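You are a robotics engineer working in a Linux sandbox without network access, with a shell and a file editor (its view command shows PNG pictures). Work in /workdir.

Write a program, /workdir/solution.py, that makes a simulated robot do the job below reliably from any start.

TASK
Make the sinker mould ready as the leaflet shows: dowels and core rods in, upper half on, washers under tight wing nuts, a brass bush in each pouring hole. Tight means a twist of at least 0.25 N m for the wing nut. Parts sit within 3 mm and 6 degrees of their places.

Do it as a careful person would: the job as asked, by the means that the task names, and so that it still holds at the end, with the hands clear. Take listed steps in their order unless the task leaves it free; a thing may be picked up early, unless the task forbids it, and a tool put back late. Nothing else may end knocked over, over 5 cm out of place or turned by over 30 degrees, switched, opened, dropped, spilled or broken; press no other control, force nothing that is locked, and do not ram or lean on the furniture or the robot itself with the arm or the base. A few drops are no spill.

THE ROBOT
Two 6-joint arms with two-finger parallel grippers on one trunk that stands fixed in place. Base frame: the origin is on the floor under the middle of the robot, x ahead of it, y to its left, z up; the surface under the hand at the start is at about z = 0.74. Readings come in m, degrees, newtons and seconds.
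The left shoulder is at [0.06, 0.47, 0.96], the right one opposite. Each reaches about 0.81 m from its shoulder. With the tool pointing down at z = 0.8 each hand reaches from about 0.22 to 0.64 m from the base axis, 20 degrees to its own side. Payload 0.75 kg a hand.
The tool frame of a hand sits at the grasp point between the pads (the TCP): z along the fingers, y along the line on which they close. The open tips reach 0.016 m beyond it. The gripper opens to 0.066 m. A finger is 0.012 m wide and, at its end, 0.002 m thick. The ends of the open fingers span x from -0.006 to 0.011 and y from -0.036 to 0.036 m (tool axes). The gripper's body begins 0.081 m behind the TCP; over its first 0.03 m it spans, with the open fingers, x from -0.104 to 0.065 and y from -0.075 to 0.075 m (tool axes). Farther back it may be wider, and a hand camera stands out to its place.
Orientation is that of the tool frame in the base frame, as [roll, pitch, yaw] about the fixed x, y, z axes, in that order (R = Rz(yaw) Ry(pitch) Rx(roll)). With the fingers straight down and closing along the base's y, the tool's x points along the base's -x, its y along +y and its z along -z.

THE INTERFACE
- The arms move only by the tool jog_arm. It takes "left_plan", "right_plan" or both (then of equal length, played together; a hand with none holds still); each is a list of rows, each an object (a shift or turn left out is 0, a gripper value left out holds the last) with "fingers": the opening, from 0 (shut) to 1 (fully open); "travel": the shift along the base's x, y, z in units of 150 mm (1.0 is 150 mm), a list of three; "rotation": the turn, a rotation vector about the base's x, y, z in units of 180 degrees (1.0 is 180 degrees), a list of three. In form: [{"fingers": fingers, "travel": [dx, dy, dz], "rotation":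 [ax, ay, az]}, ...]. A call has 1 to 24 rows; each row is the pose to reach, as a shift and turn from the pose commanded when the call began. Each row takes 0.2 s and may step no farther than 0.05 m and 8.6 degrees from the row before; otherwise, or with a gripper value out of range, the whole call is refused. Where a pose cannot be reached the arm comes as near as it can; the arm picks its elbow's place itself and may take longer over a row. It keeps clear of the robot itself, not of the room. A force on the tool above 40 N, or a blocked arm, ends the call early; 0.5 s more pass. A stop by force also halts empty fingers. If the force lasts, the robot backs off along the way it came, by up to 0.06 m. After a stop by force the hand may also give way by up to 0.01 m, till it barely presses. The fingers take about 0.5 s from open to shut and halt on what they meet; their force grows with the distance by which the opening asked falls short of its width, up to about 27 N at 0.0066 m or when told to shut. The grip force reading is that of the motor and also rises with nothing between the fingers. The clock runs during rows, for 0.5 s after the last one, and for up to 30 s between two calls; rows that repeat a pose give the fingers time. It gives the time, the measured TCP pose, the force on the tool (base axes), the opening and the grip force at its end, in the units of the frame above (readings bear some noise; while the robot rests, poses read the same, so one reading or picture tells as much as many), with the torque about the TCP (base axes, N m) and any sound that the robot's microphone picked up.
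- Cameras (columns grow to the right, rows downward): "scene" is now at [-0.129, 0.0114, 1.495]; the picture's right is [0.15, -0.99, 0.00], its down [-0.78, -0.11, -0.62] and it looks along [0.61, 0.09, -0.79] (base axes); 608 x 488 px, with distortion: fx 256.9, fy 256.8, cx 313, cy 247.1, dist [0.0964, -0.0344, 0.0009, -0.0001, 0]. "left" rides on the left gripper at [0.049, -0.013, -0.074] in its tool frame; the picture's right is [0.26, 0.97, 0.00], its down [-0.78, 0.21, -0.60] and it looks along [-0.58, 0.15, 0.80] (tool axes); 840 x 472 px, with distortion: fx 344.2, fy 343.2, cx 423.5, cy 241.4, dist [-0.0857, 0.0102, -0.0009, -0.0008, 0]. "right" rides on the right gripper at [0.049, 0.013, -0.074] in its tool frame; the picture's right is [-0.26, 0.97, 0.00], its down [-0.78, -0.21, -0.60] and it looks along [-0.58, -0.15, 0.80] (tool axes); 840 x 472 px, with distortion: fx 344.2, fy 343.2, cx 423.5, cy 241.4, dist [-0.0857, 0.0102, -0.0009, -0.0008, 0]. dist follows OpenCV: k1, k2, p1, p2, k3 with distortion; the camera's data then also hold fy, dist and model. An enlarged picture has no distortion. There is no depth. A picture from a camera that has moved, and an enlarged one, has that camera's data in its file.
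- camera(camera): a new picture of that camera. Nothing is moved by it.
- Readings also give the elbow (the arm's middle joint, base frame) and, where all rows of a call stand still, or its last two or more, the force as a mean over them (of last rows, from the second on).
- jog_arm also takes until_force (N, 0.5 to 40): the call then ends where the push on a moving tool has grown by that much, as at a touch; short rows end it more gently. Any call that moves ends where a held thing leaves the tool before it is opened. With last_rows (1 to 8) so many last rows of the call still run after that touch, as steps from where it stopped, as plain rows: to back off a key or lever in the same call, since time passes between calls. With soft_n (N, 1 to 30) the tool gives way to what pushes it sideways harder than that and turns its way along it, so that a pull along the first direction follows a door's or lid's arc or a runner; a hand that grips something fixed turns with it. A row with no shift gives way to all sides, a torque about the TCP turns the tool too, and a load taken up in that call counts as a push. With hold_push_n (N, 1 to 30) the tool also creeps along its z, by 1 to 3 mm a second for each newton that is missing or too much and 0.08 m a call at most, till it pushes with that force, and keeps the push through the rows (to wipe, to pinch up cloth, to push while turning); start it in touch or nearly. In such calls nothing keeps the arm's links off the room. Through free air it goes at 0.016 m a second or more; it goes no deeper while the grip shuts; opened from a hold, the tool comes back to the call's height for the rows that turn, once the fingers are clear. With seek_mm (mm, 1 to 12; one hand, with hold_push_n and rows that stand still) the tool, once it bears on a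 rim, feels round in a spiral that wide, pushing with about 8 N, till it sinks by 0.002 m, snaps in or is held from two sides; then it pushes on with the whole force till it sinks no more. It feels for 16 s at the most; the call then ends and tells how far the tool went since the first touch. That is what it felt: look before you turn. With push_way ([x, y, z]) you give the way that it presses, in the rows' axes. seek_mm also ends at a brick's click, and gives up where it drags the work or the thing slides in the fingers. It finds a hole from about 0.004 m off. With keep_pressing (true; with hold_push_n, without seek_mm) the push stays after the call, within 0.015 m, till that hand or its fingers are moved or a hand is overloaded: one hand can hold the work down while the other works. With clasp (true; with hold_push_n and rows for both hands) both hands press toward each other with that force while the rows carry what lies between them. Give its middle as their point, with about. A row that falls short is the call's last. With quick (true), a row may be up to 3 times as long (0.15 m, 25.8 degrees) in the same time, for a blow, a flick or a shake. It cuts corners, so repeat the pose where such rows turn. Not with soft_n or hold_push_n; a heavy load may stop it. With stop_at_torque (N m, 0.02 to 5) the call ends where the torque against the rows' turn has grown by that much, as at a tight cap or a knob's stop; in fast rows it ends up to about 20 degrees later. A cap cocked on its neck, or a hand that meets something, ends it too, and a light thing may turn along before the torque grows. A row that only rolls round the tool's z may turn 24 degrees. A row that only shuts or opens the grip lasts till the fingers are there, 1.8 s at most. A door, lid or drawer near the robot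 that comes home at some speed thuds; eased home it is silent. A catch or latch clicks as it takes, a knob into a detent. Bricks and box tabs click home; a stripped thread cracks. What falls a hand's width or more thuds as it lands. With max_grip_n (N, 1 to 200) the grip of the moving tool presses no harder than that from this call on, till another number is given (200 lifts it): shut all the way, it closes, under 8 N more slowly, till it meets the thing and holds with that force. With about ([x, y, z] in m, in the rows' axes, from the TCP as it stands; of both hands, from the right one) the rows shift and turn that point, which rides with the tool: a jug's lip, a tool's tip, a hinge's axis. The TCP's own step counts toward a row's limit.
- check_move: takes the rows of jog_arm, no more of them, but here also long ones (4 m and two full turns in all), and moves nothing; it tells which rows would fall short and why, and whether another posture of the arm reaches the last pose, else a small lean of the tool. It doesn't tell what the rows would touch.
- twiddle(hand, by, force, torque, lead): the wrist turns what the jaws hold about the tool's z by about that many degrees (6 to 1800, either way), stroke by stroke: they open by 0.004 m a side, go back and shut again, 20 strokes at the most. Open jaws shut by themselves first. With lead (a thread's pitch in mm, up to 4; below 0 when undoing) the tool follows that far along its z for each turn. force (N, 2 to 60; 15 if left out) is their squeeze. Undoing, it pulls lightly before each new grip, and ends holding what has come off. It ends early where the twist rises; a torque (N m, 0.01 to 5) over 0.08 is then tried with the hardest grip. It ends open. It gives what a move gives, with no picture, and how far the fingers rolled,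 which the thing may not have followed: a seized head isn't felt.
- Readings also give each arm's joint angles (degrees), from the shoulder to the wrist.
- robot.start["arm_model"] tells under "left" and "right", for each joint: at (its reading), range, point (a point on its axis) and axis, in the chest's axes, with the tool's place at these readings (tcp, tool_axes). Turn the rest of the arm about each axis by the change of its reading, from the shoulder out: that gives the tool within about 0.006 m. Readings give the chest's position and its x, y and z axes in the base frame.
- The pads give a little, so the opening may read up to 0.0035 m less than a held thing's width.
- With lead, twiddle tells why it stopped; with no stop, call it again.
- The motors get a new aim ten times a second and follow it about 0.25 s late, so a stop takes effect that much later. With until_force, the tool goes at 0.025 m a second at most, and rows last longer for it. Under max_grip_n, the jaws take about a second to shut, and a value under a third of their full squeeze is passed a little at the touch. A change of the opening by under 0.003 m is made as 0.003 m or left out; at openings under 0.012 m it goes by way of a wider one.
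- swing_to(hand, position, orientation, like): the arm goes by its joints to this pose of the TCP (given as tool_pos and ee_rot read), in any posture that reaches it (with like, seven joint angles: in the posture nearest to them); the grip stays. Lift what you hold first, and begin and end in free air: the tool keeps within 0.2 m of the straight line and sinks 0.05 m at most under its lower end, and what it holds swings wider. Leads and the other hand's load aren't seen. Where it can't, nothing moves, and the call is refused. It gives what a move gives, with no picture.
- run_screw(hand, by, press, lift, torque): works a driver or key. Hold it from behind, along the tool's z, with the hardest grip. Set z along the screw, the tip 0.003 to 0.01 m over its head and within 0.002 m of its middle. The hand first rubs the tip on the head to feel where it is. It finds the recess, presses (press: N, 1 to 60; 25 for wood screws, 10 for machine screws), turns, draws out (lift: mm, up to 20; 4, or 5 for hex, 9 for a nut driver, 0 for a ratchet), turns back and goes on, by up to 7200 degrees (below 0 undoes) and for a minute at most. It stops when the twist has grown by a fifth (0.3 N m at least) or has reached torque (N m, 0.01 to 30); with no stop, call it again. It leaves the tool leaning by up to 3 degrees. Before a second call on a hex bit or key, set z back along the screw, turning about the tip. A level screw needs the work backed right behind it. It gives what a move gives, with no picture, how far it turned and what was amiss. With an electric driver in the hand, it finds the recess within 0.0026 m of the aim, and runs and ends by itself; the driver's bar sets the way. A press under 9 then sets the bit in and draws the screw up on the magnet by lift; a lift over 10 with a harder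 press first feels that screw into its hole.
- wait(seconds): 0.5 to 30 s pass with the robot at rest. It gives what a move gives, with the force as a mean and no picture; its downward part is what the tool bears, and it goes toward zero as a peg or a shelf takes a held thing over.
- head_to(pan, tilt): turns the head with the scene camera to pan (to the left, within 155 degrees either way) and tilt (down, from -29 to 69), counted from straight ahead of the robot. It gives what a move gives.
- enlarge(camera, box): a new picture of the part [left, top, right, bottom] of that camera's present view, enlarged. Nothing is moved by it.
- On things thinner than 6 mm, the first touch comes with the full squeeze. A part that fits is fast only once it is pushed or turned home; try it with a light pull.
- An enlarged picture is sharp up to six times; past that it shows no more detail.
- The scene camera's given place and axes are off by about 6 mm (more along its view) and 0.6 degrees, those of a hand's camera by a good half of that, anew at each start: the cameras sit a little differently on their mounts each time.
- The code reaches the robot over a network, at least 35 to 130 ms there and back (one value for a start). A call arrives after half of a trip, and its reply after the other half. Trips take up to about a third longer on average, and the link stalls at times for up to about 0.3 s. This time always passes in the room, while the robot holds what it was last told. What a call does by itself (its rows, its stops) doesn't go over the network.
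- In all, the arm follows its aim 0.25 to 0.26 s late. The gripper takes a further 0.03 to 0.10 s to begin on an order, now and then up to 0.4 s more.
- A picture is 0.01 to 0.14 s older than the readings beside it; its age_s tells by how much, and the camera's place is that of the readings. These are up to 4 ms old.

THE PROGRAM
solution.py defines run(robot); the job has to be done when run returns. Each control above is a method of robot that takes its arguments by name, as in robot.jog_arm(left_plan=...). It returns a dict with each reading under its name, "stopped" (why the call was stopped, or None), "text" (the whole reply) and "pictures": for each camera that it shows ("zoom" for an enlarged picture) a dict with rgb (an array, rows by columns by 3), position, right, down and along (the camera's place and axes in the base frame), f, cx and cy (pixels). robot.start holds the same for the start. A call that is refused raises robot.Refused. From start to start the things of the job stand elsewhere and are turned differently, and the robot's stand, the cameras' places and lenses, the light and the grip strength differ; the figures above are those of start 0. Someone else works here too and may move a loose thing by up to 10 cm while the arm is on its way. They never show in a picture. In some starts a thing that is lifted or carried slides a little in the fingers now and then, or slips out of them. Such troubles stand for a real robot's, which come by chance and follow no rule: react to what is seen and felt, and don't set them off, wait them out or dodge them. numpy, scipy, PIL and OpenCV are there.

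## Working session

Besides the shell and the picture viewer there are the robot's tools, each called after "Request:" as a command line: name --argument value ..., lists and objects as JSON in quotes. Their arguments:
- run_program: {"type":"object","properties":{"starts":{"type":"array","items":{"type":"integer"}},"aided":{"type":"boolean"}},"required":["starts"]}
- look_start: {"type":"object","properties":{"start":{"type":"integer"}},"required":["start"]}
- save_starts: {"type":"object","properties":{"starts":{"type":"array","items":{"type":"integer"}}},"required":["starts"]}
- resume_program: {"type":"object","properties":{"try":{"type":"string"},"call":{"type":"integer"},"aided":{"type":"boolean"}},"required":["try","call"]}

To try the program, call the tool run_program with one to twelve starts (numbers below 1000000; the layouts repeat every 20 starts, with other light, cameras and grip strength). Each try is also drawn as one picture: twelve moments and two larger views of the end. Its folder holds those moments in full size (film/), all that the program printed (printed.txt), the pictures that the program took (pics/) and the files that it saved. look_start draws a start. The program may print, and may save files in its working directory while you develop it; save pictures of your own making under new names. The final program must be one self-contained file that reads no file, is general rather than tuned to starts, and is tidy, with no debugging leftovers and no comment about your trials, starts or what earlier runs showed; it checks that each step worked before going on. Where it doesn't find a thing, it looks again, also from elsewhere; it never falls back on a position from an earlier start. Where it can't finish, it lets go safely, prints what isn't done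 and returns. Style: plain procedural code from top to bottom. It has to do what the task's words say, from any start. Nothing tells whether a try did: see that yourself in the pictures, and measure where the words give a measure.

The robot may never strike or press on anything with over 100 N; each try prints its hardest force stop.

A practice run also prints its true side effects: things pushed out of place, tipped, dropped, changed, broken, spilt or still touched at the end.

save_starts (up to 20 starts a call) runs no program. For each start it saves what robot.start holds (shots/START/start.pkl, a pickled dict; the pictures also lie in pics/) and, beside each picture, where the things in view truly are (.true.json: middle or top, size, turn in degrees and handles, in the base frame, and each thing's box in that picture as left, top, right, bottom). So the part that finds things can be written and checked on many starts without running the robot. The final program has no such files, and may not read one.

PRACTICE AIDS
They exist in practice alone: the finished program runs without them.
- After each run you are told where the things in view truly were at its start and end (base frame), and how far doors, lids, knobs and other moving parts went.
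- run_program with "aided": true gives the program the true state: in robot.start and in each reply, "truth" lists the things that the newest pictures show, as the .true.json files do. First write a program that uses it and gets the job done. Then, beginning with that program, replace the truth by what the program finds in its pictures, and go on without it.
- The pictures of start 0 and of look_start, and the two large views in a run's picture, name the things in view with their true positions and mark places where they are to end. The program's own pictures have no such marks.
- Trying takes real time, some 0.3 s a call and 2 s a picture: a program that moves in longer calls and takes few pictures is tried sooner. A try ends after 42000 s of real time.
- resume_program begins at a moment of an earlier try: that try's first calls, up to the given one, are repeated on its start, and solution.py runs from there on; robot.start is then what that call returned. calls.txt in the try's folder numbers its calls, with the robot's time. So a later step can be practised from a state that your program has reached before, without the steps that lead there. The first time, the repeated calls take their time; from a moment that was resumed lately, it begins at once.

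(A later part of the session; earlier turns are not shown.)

View /workdir/m.png

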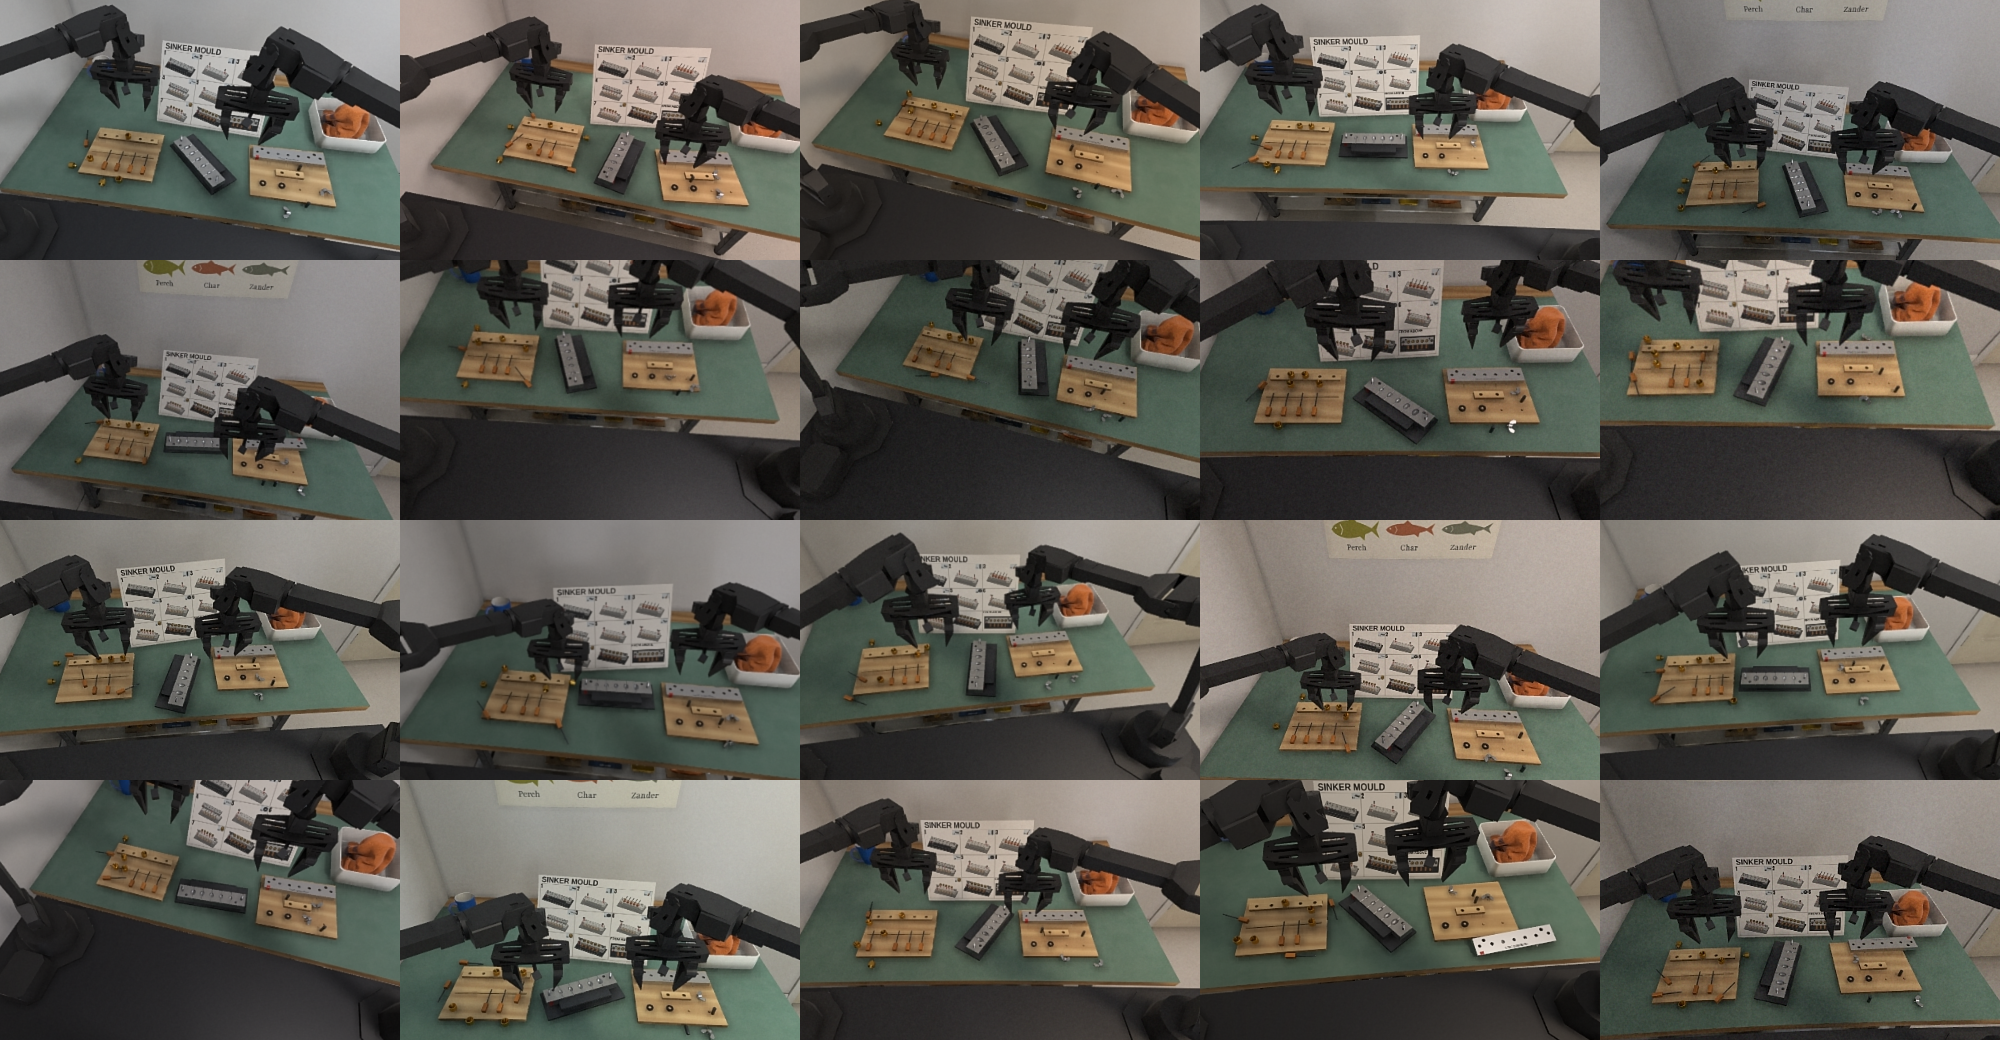

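```bash
cd /workdir; cat > solution.py <<'E'
import numpy as np, pickle, time
from PIL import Image
def run(robot):
    print(robot.start.get('truth'))
    t=time.time()
    r=robot.swing_to(hand='left',position=[0.25,0.55,1.05],orientation=[180,0,180])
    print(time.time()-t,r['text']); print(r.keys(), r['pictures'].keys())
    r=robot.swing_to(hand='right',position=[0.25,-0.55,1.05],orientation=[180,0,180])
    t=time.time()
    r=robot.camera(camera='scene')
    print(time.time()-t,r['text']); print(r.keys())
    for i,b in enumerate([[285,125,400,225],[288,130,348,180],[335,135,395,185],[285,165,345,215],[335,175,395,225],[290,215,380,290],[370,225,470,310],[190,205,300,285]]):
        t=time.time()
        r=robot.enlarge(camera='scene',box=b)
        p=r['pictures']['zoom']
        print(time.time()-t,r.get('time'),p['rgb'].shape,{k:v for k,v in p.items() if k!='rgb'})
    print(r['text'])
    t=time.time()
    r=robot.jog_arm(left_plan=[{'travel':[0.1,0,0]}])
    print(time.time()-t,r['text'],r['pictures'].keys())
    print([m for m in dir(robot) if not m.startswith('_')])
E
```

```text
(no output)
```

Request:
run_program --starts '[0]' --aided true

```text
start 0: the program ran to its end; ended at 6 s after 12 calls; force stops 0; side effects: none; picture: runs/002_start0/film.png
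truly, at the start (base frame, m): sinker mould base middle [0.445, 0.026, 0.77], turned 43.0 degrees; core rod middle [0.491, 0.478, 0.746], turned 18.0 degrees; brass sprue bush middle [0.304, 0.347, 0.751], turned -91.0 degrees; core rod middle [0.394, 0.361, 0.758], turned -90.0 degrees; brass sprue bush middle [0.354, 0.472, 0.751], turned -179.0 degrees; core rod middle [0.394, 0.315, 0.758], turned -90.0 degrees; brass sprue bush middle [0.505, 0.315, 0.765], turned -90.0 degrees; core rod middle [0.394, 0.269, 0.758], turned -90.0 degrees; brass sprue bush middle [0.382, 0.416, 0.763], turned -97.0 degrees; core rod middle [0.394, 0.223, 0.758], turned -90.0 degrees; brass sprue bush middle [0.318, 0.294, 0.751], turned -61.0 degrees; upper mould half middle [0.505, -0.275, 0.76], turned -90.0 degrees; steel dowel middle [0.32, -0.318, 0.755], turned 95.0 degrees; thick washer middle [0.375, -0.185, 0.761], turned -90.0 degrees; steel dowel middle [0.455, -0.308, 0.767], turned 59.0 degrees; thick washer middle [0.375, -0.245, 0.761], turned -90.0 degrees
truly, at the end (base frame, m): sinker mould base middle [0.445, 0.026, 0.77], turned 43.0 degrees; core rod middle [0.491, 0.478, 0.746], turned 18.0 degrees; brass sprue bush middle [0.304, 0.347, 0.751], turned -91.0 degrees; core rod middle [0.394, 0.361, 0.758], turned -90.0 degrees; brass sprue bush middle [0.354, 0.472, 0.751], turned -179.0 degrees; core rod middle [0.394, 0.315, 0.758], turned -90.0 degrees; brass sprue bush middle [0.505, 0.315, 0.765], turned -90.0 degrees; core rod middle [0.394, 0.269, 0.758], turned -90.0 degrees; brass sprue bush middle [0.382, 0.416, 0.763], turned -97.0 degrees; core rod middle [0.394, 0.223, 0.758], turned -90.0 degrees; brass sprue bush middle [0.318, 0.294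, 0.751], turned -61.0 degrees; upper mould half middle [0.505, -0.275, 0.76], turned -90.0 degrees; steel dowel middle [0.32, -0.318, 0.755], turned 95.0 degrees; thick washer middle [0.375, -0.185, 0.761], turned -90.0 degrees; steel dowel middle [0.455, -0.308, 0.767], turned 59.0 degrees; thick washer middle [0.375, -0.245, 0.761], turned -90.0 degrees
 array([-0.129 ,  0.0114,  1.495 ]), 'right': array([ 0.1456, -0.9893,  0.    ]), 'down': array([-0.779 , -0.1146, -0.6164]), 'along': array([ 0.6099,  0.0897, -0.7874]), 'f': 2548.6, 'cx': -204.9, 'cy': 1094.7, 'age_s': 0.04}
0.4199404716491699 None (486, 608, 3) {'position': array([-0.129 ,  0.0114,  1.495 ]), 'right': array([ 0.1456, -0.9893,  0.    ]), 'down': array([-0.779 , -0.1146, -0.6164]), 'along': array([ 0.6099,  0.0897, -0.7874]), 'f': 2532.2, 'cx': 284.4, 'cy': 802.2, 'age_s': 0.034}
0.42270731925964355 None (486, 608, 3) {'position': array([-0.129 ,  0.0114,  1.495 ]), 'right': array([ 0.1456, -0.9893,  0.    ]), 'down': array([-0.779 , -0.1146, -0.6164]), 'along': array([ 0.6099,  0.0897, -0.7874]), 'f': 2512.1, 'cx': -199.9, 'cy': 700.4, 'age_s': 0.027}
0.5098974704742432 None (486, 608, 3) {'position': array([-0.129 ,  0.0114,  1.495 ]), 'right': array([ 0.1456, -0.9893,  0.    ]), 'down': array([-0.779 , -0.1146, -0.6164]), 'along': array([ 0.6099,  0.0897, -0.7874]), 'f': 1670.2, 'cx': 162.3, 'cy': 208.3, 'age_s': 0.054}
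0.5446147918701172 None (486, 608, 3) {'position': array([-0.129 ,  0.0114,  1.495 ]), 'right': array([ 0.1456, -0.9893,  0.    ]), 'down': array([-0.779 , -0.1146, -0.6164]), 'along': array([ 0.6099,  0.0897, -0.7874]), 'f': 1483.1, 'cx': -298.8, 'cy': 126.8, 'age_s': 0.025}
0.46552395820617676 None (486, 608, 3) {'position': array([-0.129 ,  0.0114,  1.495 ]), 'right': array([ 0.1456, -0.9893,  0.    ]), 'down': array([-0.779 , -0.1146, -0.6164]), 'along': array([ 0.6099,  0.0897, -0.7874]), 'f': 1450.9, 'cx': 680.9, 'cy': 254.9, 'age_s': 0.051}
5.65 times; it has an f, cx and cy of its own
0.482349157333374 time: 5.7
left_tool_pos: [0.2608, 0.5489, 1.0465]
left_ee_rot: [-179.7, -0.8, -179.9]
left_wrist_force: [-6.7, -2.1, -3.4]
left_moment: [-0.15, 0.29, -0.05]
left_opening: 0.0661
left_finger_force: 0.1
left_joint angles: [-21.5, -26.6, 0.0, 118.3, 0.0, 89.2, -21.5]
left_elbow: [-0.0149, 0.44, 1.255]
right_tool_pos: [0.2512, -0.5498, 1.0461]
right_ee_rot: [179.5, -1.1, 179.9]
right_wrist_force: [7.3, -1.9, 4.4]
right_moment: [0.12, 0.17, -0.02]
right_opening: 0.0661
right_finger_force: 0.0
right_joint angles: [-22.7, -28.1, 0.0, 119.4, 0.0, 89.9, -22.7]
right_elbow: [-0.022, -0.436, 1.253]
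left joints allow a turn about the tool's z of: [150.0, -190.0]
chest position: [0.0001, -0.0, 0.9601]
chest axes: [[1.0, 0.0, 0.0], [0.0, 1.0, 0.0], [0.0, 0.0, 1.0]]
head pan, tilt: [8.4, 51.9] dict_keys([])
['Refused', 'start']
```

```bash
cd /workdir; ls -R runs/002_start0; cut -c1-600 runs/002_start0/printed.txt | head -50; cat runs/002_start0/calls.txt;  python3 -c "
from PIL import Image
import glob
fs=sorted(glob.glob('runs/002_start0/pics/*zoom*.png'));print(fs)
W=Image.new('RGB',(3*608,3*488))
for s,f in enumerate(fs):
    W.paste(Image.open(f),((s%3)*608,(s//3)*488))
W.save('m.png')
"
```

```text
runs/002_start0:
calls.txt
film
film.png
pics
printed.txt
solution.py

runs/002_start0/film:
00_0s.png
01_0s.png
02_0s.png
03_4s.png
04_4s.png
05_4s.png
06_4s.png
07_4s.png
08_4s.png
09_6s.png
10_6s.png
11_6s.png

runs/002_start0/pics:
000_left.json
000_left.png
000_right.json
000_right.png
000_scene.json
000_scene.png
003_scene.json
003_scene.png
004_zoom.json
004_zoom.png
005_zoom.json
005_zoom.png
006_zoom.json
006_zoom.png
007_zoom.json
007_zoom.png
008_zoom.json
008_zoom.png
009_zoom.json
009_zoom.png
010_zoom.json
010_zoom.png
011_zoom.json
011_zoom.png
[{'name': 'sinker mould base', 'centre': [0.445, 0.026, 0.77], 'size': [0.26, 0.11, 0.06], 'yaw': 43.0, 'tilt': 0, 'foot_top_z': [0.74, 0.8]}, {'name': 'core rod', 'centre': [0.491, 0.478, 0.746], 'size': [0.013, 0.088, 0.013], 'yaw': 18.0, 'tilt': 90, 'foot_top_z': [0.74, 0.753]}, {'name': 'brass sprue bush', 'centre': [0.304, 0.347, 0.751], 'size': [0.022, 0.022, 0.023], 'yaw': -91.0, 'tilt': 90, 'foot_top_z': [0.738, 0.764]}, {'name': 'core rod', 'centre': [0.394, 0.361, 0.758], 'size': [0.013, 0.088, 0.013], 'yaw': -90.0, 'tilt': 0, 'foot_top_z': [0.752, 0.765]}, {'name': 'brass sprue bush
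1.4085133075714111 time: 2.0
left_tool_pos: [0.252, 0.5497, 1.0459]
left_ee_rot: [-179.4, -1.2, -179.9]
left_wrist_force: [7.6, 2.9, 4.5]
left_moment: [-0.14, 0.25, -0.04]
left_opening: 0.0661
left_finger_force: 0.1
left_joint angles: [-22.6, -27.8, 0.0, 119.2, 0.0, 90.0, -22.6]
left_elbow: [-0.0211, 0.4371, 1.2529]
right_tool_pos: [0.2802, -0.0748, 1.0775]
right_ee_rot: [-179.3, -0.1, -180.0]
right_wrist_force: [2.1, 5.3, 4.4]
right_moment: [-0.14, 0.13, 0.02]
right_opening: 0.0661
right_finger_force: 0.1
right_joint angles: [61.0, 20.3, 0.0, 58.8, -0.2, 101.6, 60.9]
right_elbow: [0.1381, -0.3301, 1.221]
chest position: [0.0001, -0.0, 0.9601]
chest axes: [[1.0, 0.0001, 0.0], [-0.0001, 1.0, 0.0], [0.0, 0.0, 1.0]]
head pan, tilt: [8.4, 51.9]
dict_keys(['stopped', 'text', 'time', 'left_tool_pos', 'left_ee_rot', 'left_wrist_force', 'left_moment', 'left_opening', 'left_finger_force', 'left_joint angles', 'left_elbow', 'right_tool_pos', 'right_ee_rot', 'right_wrist_force', 'right_moment', 'right_opening', 'right_finger_force', 'right_joint angles', 'right_elbow', 'chest position', 'chest axes', 'head pan, tilt', 'truth', 'pictures']) dict_keys([])
0.7114760875701904 taken
dict_keys(['stopped', 'text', 'taken', 'truth', 'pictures'])
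0.6371979713439941 None (486, 608, 3) {'position': array([-0.129 ,  0.0114,  1.495 ]), 'right': array([ 0.1455, -0.9894,  0.    ]), 'down': array([-0.779 , -0.1146, -0.6164]), 'along': array([ 0.6099,  0.0897, -0.7874]), 'f': 1275.4, 'cx': 159.6, 'cy': 595.0, 'age_s': 0.043}
0.4912984371185303 None (486, 608, 3) {'position': array([-0.129 ,  0.0114,  1.495 ]), 'right': array([ 0.1456, -0.9894,  0.    ]), 'down': array([-0.779 , -0.1146, -0.6164]), 'along': array([ 0.6099,  0.0897, -0.7874]), 'f': 2573.7, 'cx': 254.2, 'cy': 1153.9, 'age_s': 0.047}
0.4341142177581787 None (486, 608, 3) {'position': array([-0.129 ,  0.0114,  1.495 ]), 'right': array([ 0.1456, -0.9893,  0.    ]), 'down': array([-0.779 , -0.1146, -0.6164]), 'along': array([ 0.6099,  0.0897, -0.7874]), 'f': 2548.6, 'cx': -204.9, 'cy': 1094.7, 'age_s': 0.04}
0.4199404716491699 None (486, 608, 3) {'position': array([-0.129 ,  0.0114,  1.495 ]), 'right': array([ 0.1456, -0.9893,  0.    ]), 'down': array([-0.779 , -0.1146, -0.6164]), 'along': array([ 0.6099,  0.0897, -0.7874]), 'f': 2532.2, 'cx': 284.4, 'cy': 802.2, 'age_s': 0.034}
0.42270731925964355 None (486, 608, 3) {'position': array([-0.129 ,  0.0114,  1.495 ]), 'right': array([ 0.1456, -0.9893,  0.    ]), 'down': array([-0.779 , -0.1146, -0.6164]), 'along': array([ 0.6099,  0.0897, -0.7874]), 'f': 2512.1, 'cx': -199.9, 'cy': 700.4, 'age_s': 0.027}
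0.5098974704742432 None (486, 608, 3) {'position': array([-0.129 ,  0.0114,  1.495 ]), 'right': array([ 0.1456, -0.9893,  0.    ]), 'down': array([-0.779 , -0.1146, -0.6164]), 'along': array([ 0.6099,  0.0897, -0.7874]), 'f': 1670.2, 'cx': 162.3, 'cy': 208.3, 'age_s': 0.054}
0.5446147918701172 None (486, 608, 3) {'position': array([-0.129 ,  0.0114,  1.495 ]), 'right': array([ 0.1456, -0.9893,  0.    ]), 'down': array([-0.779 , -0.1146, -0.6164]), 'along': array([ 0.6099,  0.0897, -0.7874]), 'f': 1483.1, 'cx': -298.8, 'cy': 126.8, 'age_s': 0.025}
0.46552395820617676 None (486, 608, 3) {'position': array([-0.129 ,  0.0114,  1.495 ]), 'right': array([ 0.1456, -0.9893,  0.    ]), 'down': array([-0.779 , -0.1146, -0.6164]), 'along': array([ 0.6099,  0.0897, -0.7874]), 'f': 1450.9, 'cx': 680.9, 'cy': 254.9, 'age_s': 0.051}
5.65 times; it has an f, cx and cy of its own
0.482349157333374 time: 5.7
left_tool_pos: [0.2608, 0.5489, 1.0465]
left_ee_rot: [-179.7, -0.8, -179.9]
left_wrist_force: [-6.7, -2.1, -3.4]
left_moment: [-0.15, 0.29, -0.05]
left_opening: 0.0661
left_finger_force: 0.1
left_joint angles: [-21.5, -26.6, 0.0, 118.3, 0.0, 89.2, -21.5]
left_elbow: [-0.0149, 0.44, 1.255]
right_tool_pos: [0.2512, -0.5498, 1.0461]
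right_ee_rot: [179.5, -1.1, 179.9]
right_wrist_force: [7.3, -1.9, 4.4]
right_moment: [0.12, 0.17, -0.02]
right_opening: 0.0661
right_finger_force: 0.0
right_joint angles: [-22.7, -28.1, 0.0, 119.4, 0.0, 89.9, -22.7]
right_elbow: [-0.022, -0.436, 1.253]
1 2.0 s swing_to
2 4.4 s swing_to
3 4.5 s camera
4 4.5 s enlarge
5 4.6 s enlarge
6 4.6 s enlarge
7 4.7 s enlarge
8 4.8 s enlarge
9 4.8 s enlarge
10 4.9 s enlarge
11 5.0 s enlarge
12 5.7 s jog_arm
['runs/002_start0/pics/004_zoom.png', 'runs/002_start0/pics/005_zoom.png', 'runs/002_start0/pics/006_zoom.png', 'runs/002_start0/pics/007_zoom.png', 'runs/002_start0/pics/008_zoom.png', 'runs/002_start0/pics/009_zoom.png', 'runs/002_start0/pics/010_zoom.png', 'runs/002_start0/pics/011_zoom.png']
```

View /workdir/m.png

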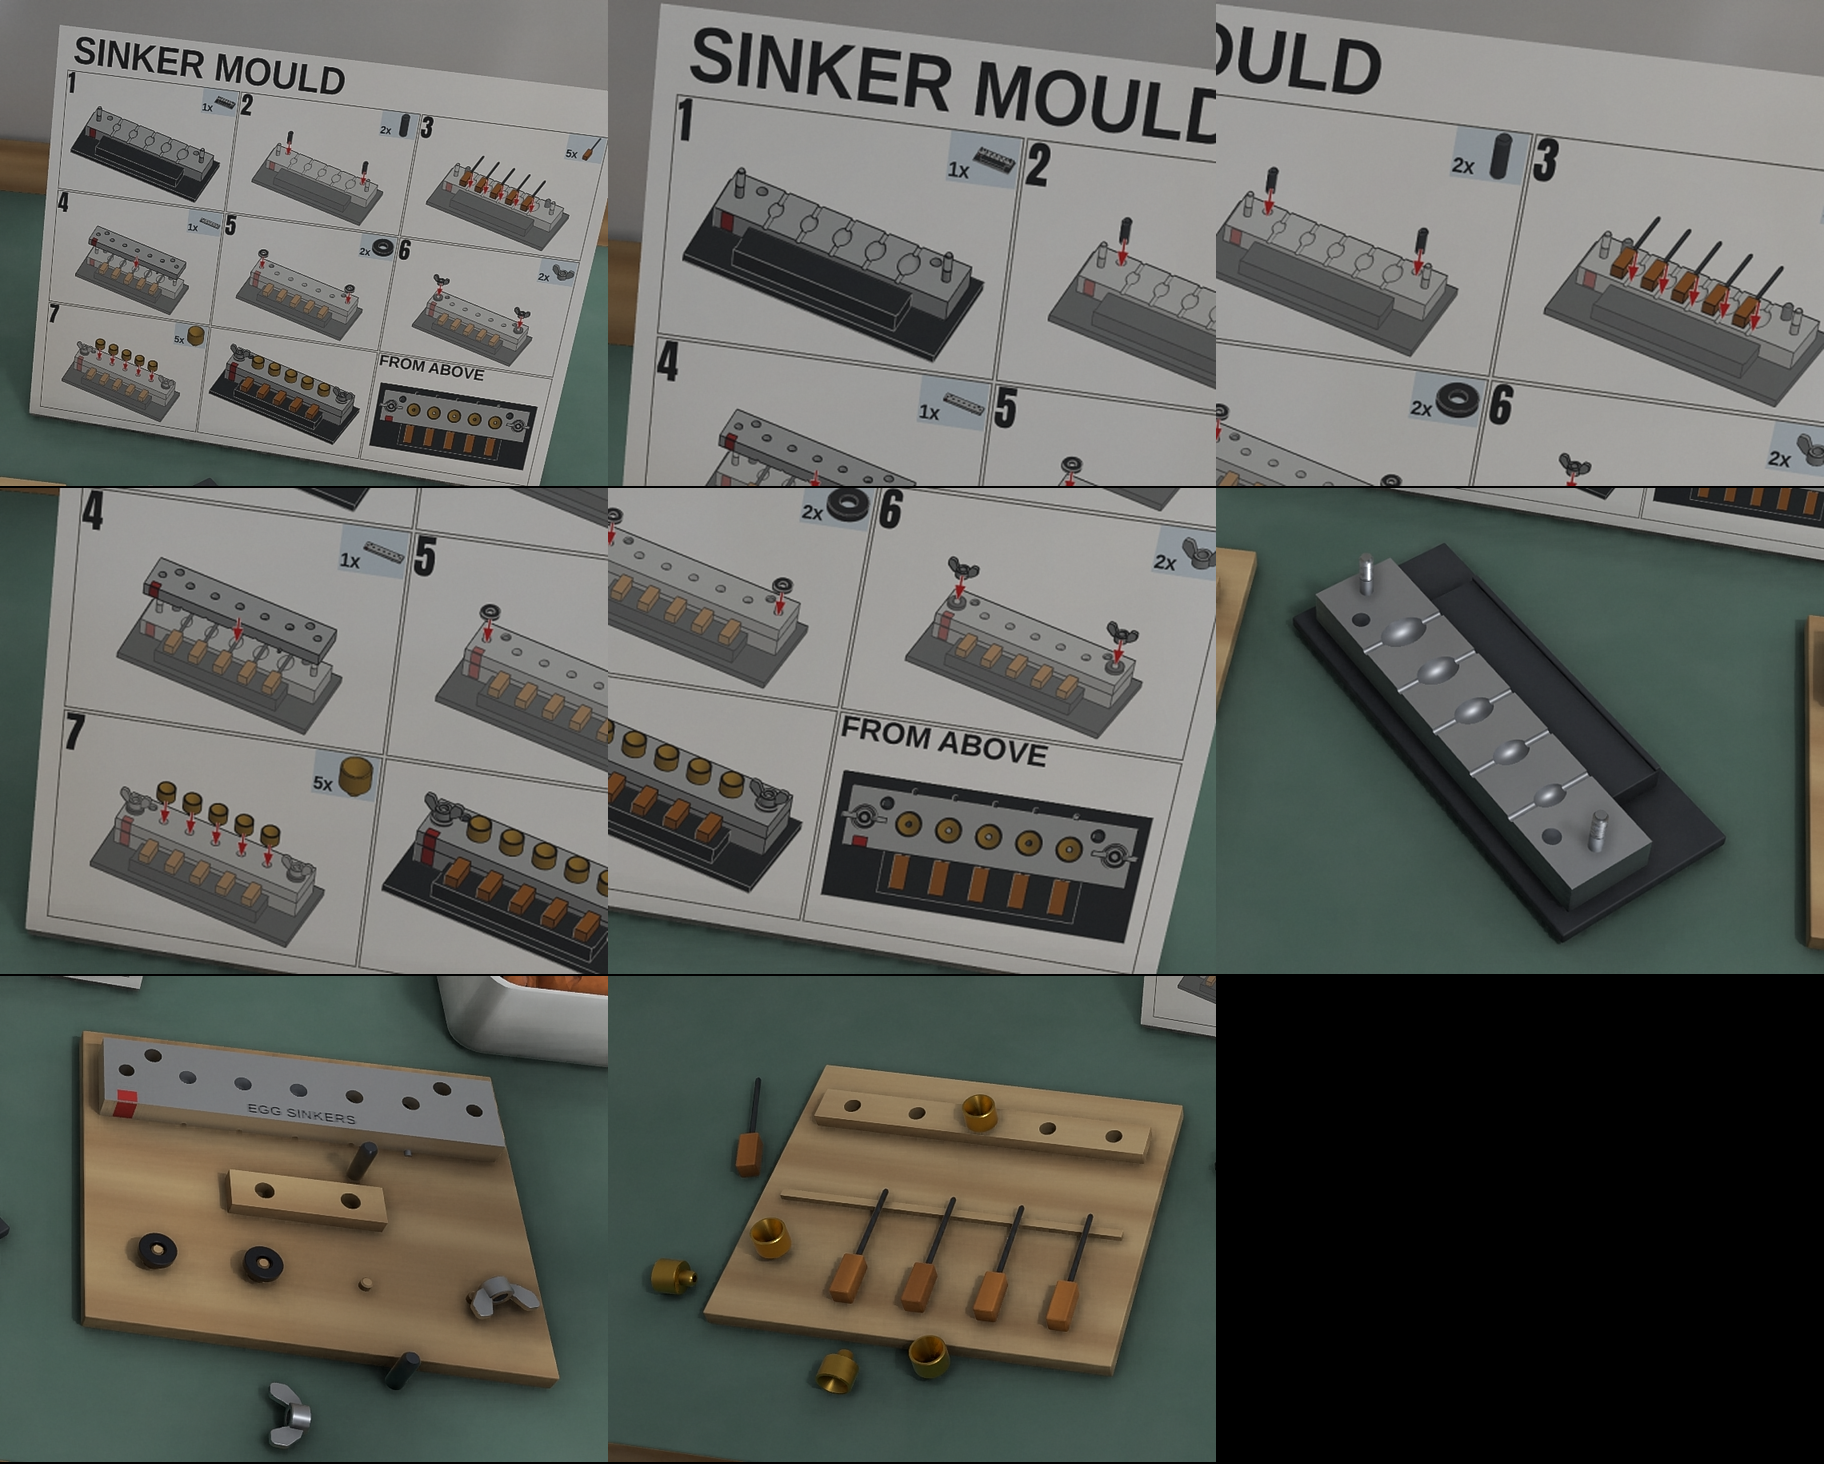

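```bash
cd /workdir; cat > solution.py <<'E'
import numpy as np, pickle, time, cv2
def proj(p,X):
    R=np.array([p['right'],p['down'],p['along']]); c=(np.atleast_2d(X)-p['position'])@R.T
    x=c[:,:2]/c[:,2:]; r2=(x**2).sum(1,keepdims=True); d=p['dist']
    x=x*(1+d[0]*r2+d[1]*r2**2)
    return x*[p['f'],p['fy']]+[p['cx'],p['cy']]
def run(robot):
    t=time.time()
    robot.swing_to(hand='left',position=[0.25,0.68,1.08],orientation=[180,0,-135])
    robot.swing_to(hand='right',position=[0.25,-0.68,1.08],orientation=[180,0,135])
    robot.head_to(pan=0,tilt=52)
    p=robot.camera(camera='scene')['pictures']['scene']
    for x in (0.37,0.60):
        for y in (0.52,0.26,0,-0.26,-0.52):
            u,v=proj(p,[x,y,0.75])[0]
            robot.enlarge(camera='scene',box=[u-51,v-41,u+51,v+41])
    print(round(t),round(time.time()))
E
```

```text
(no output)
```

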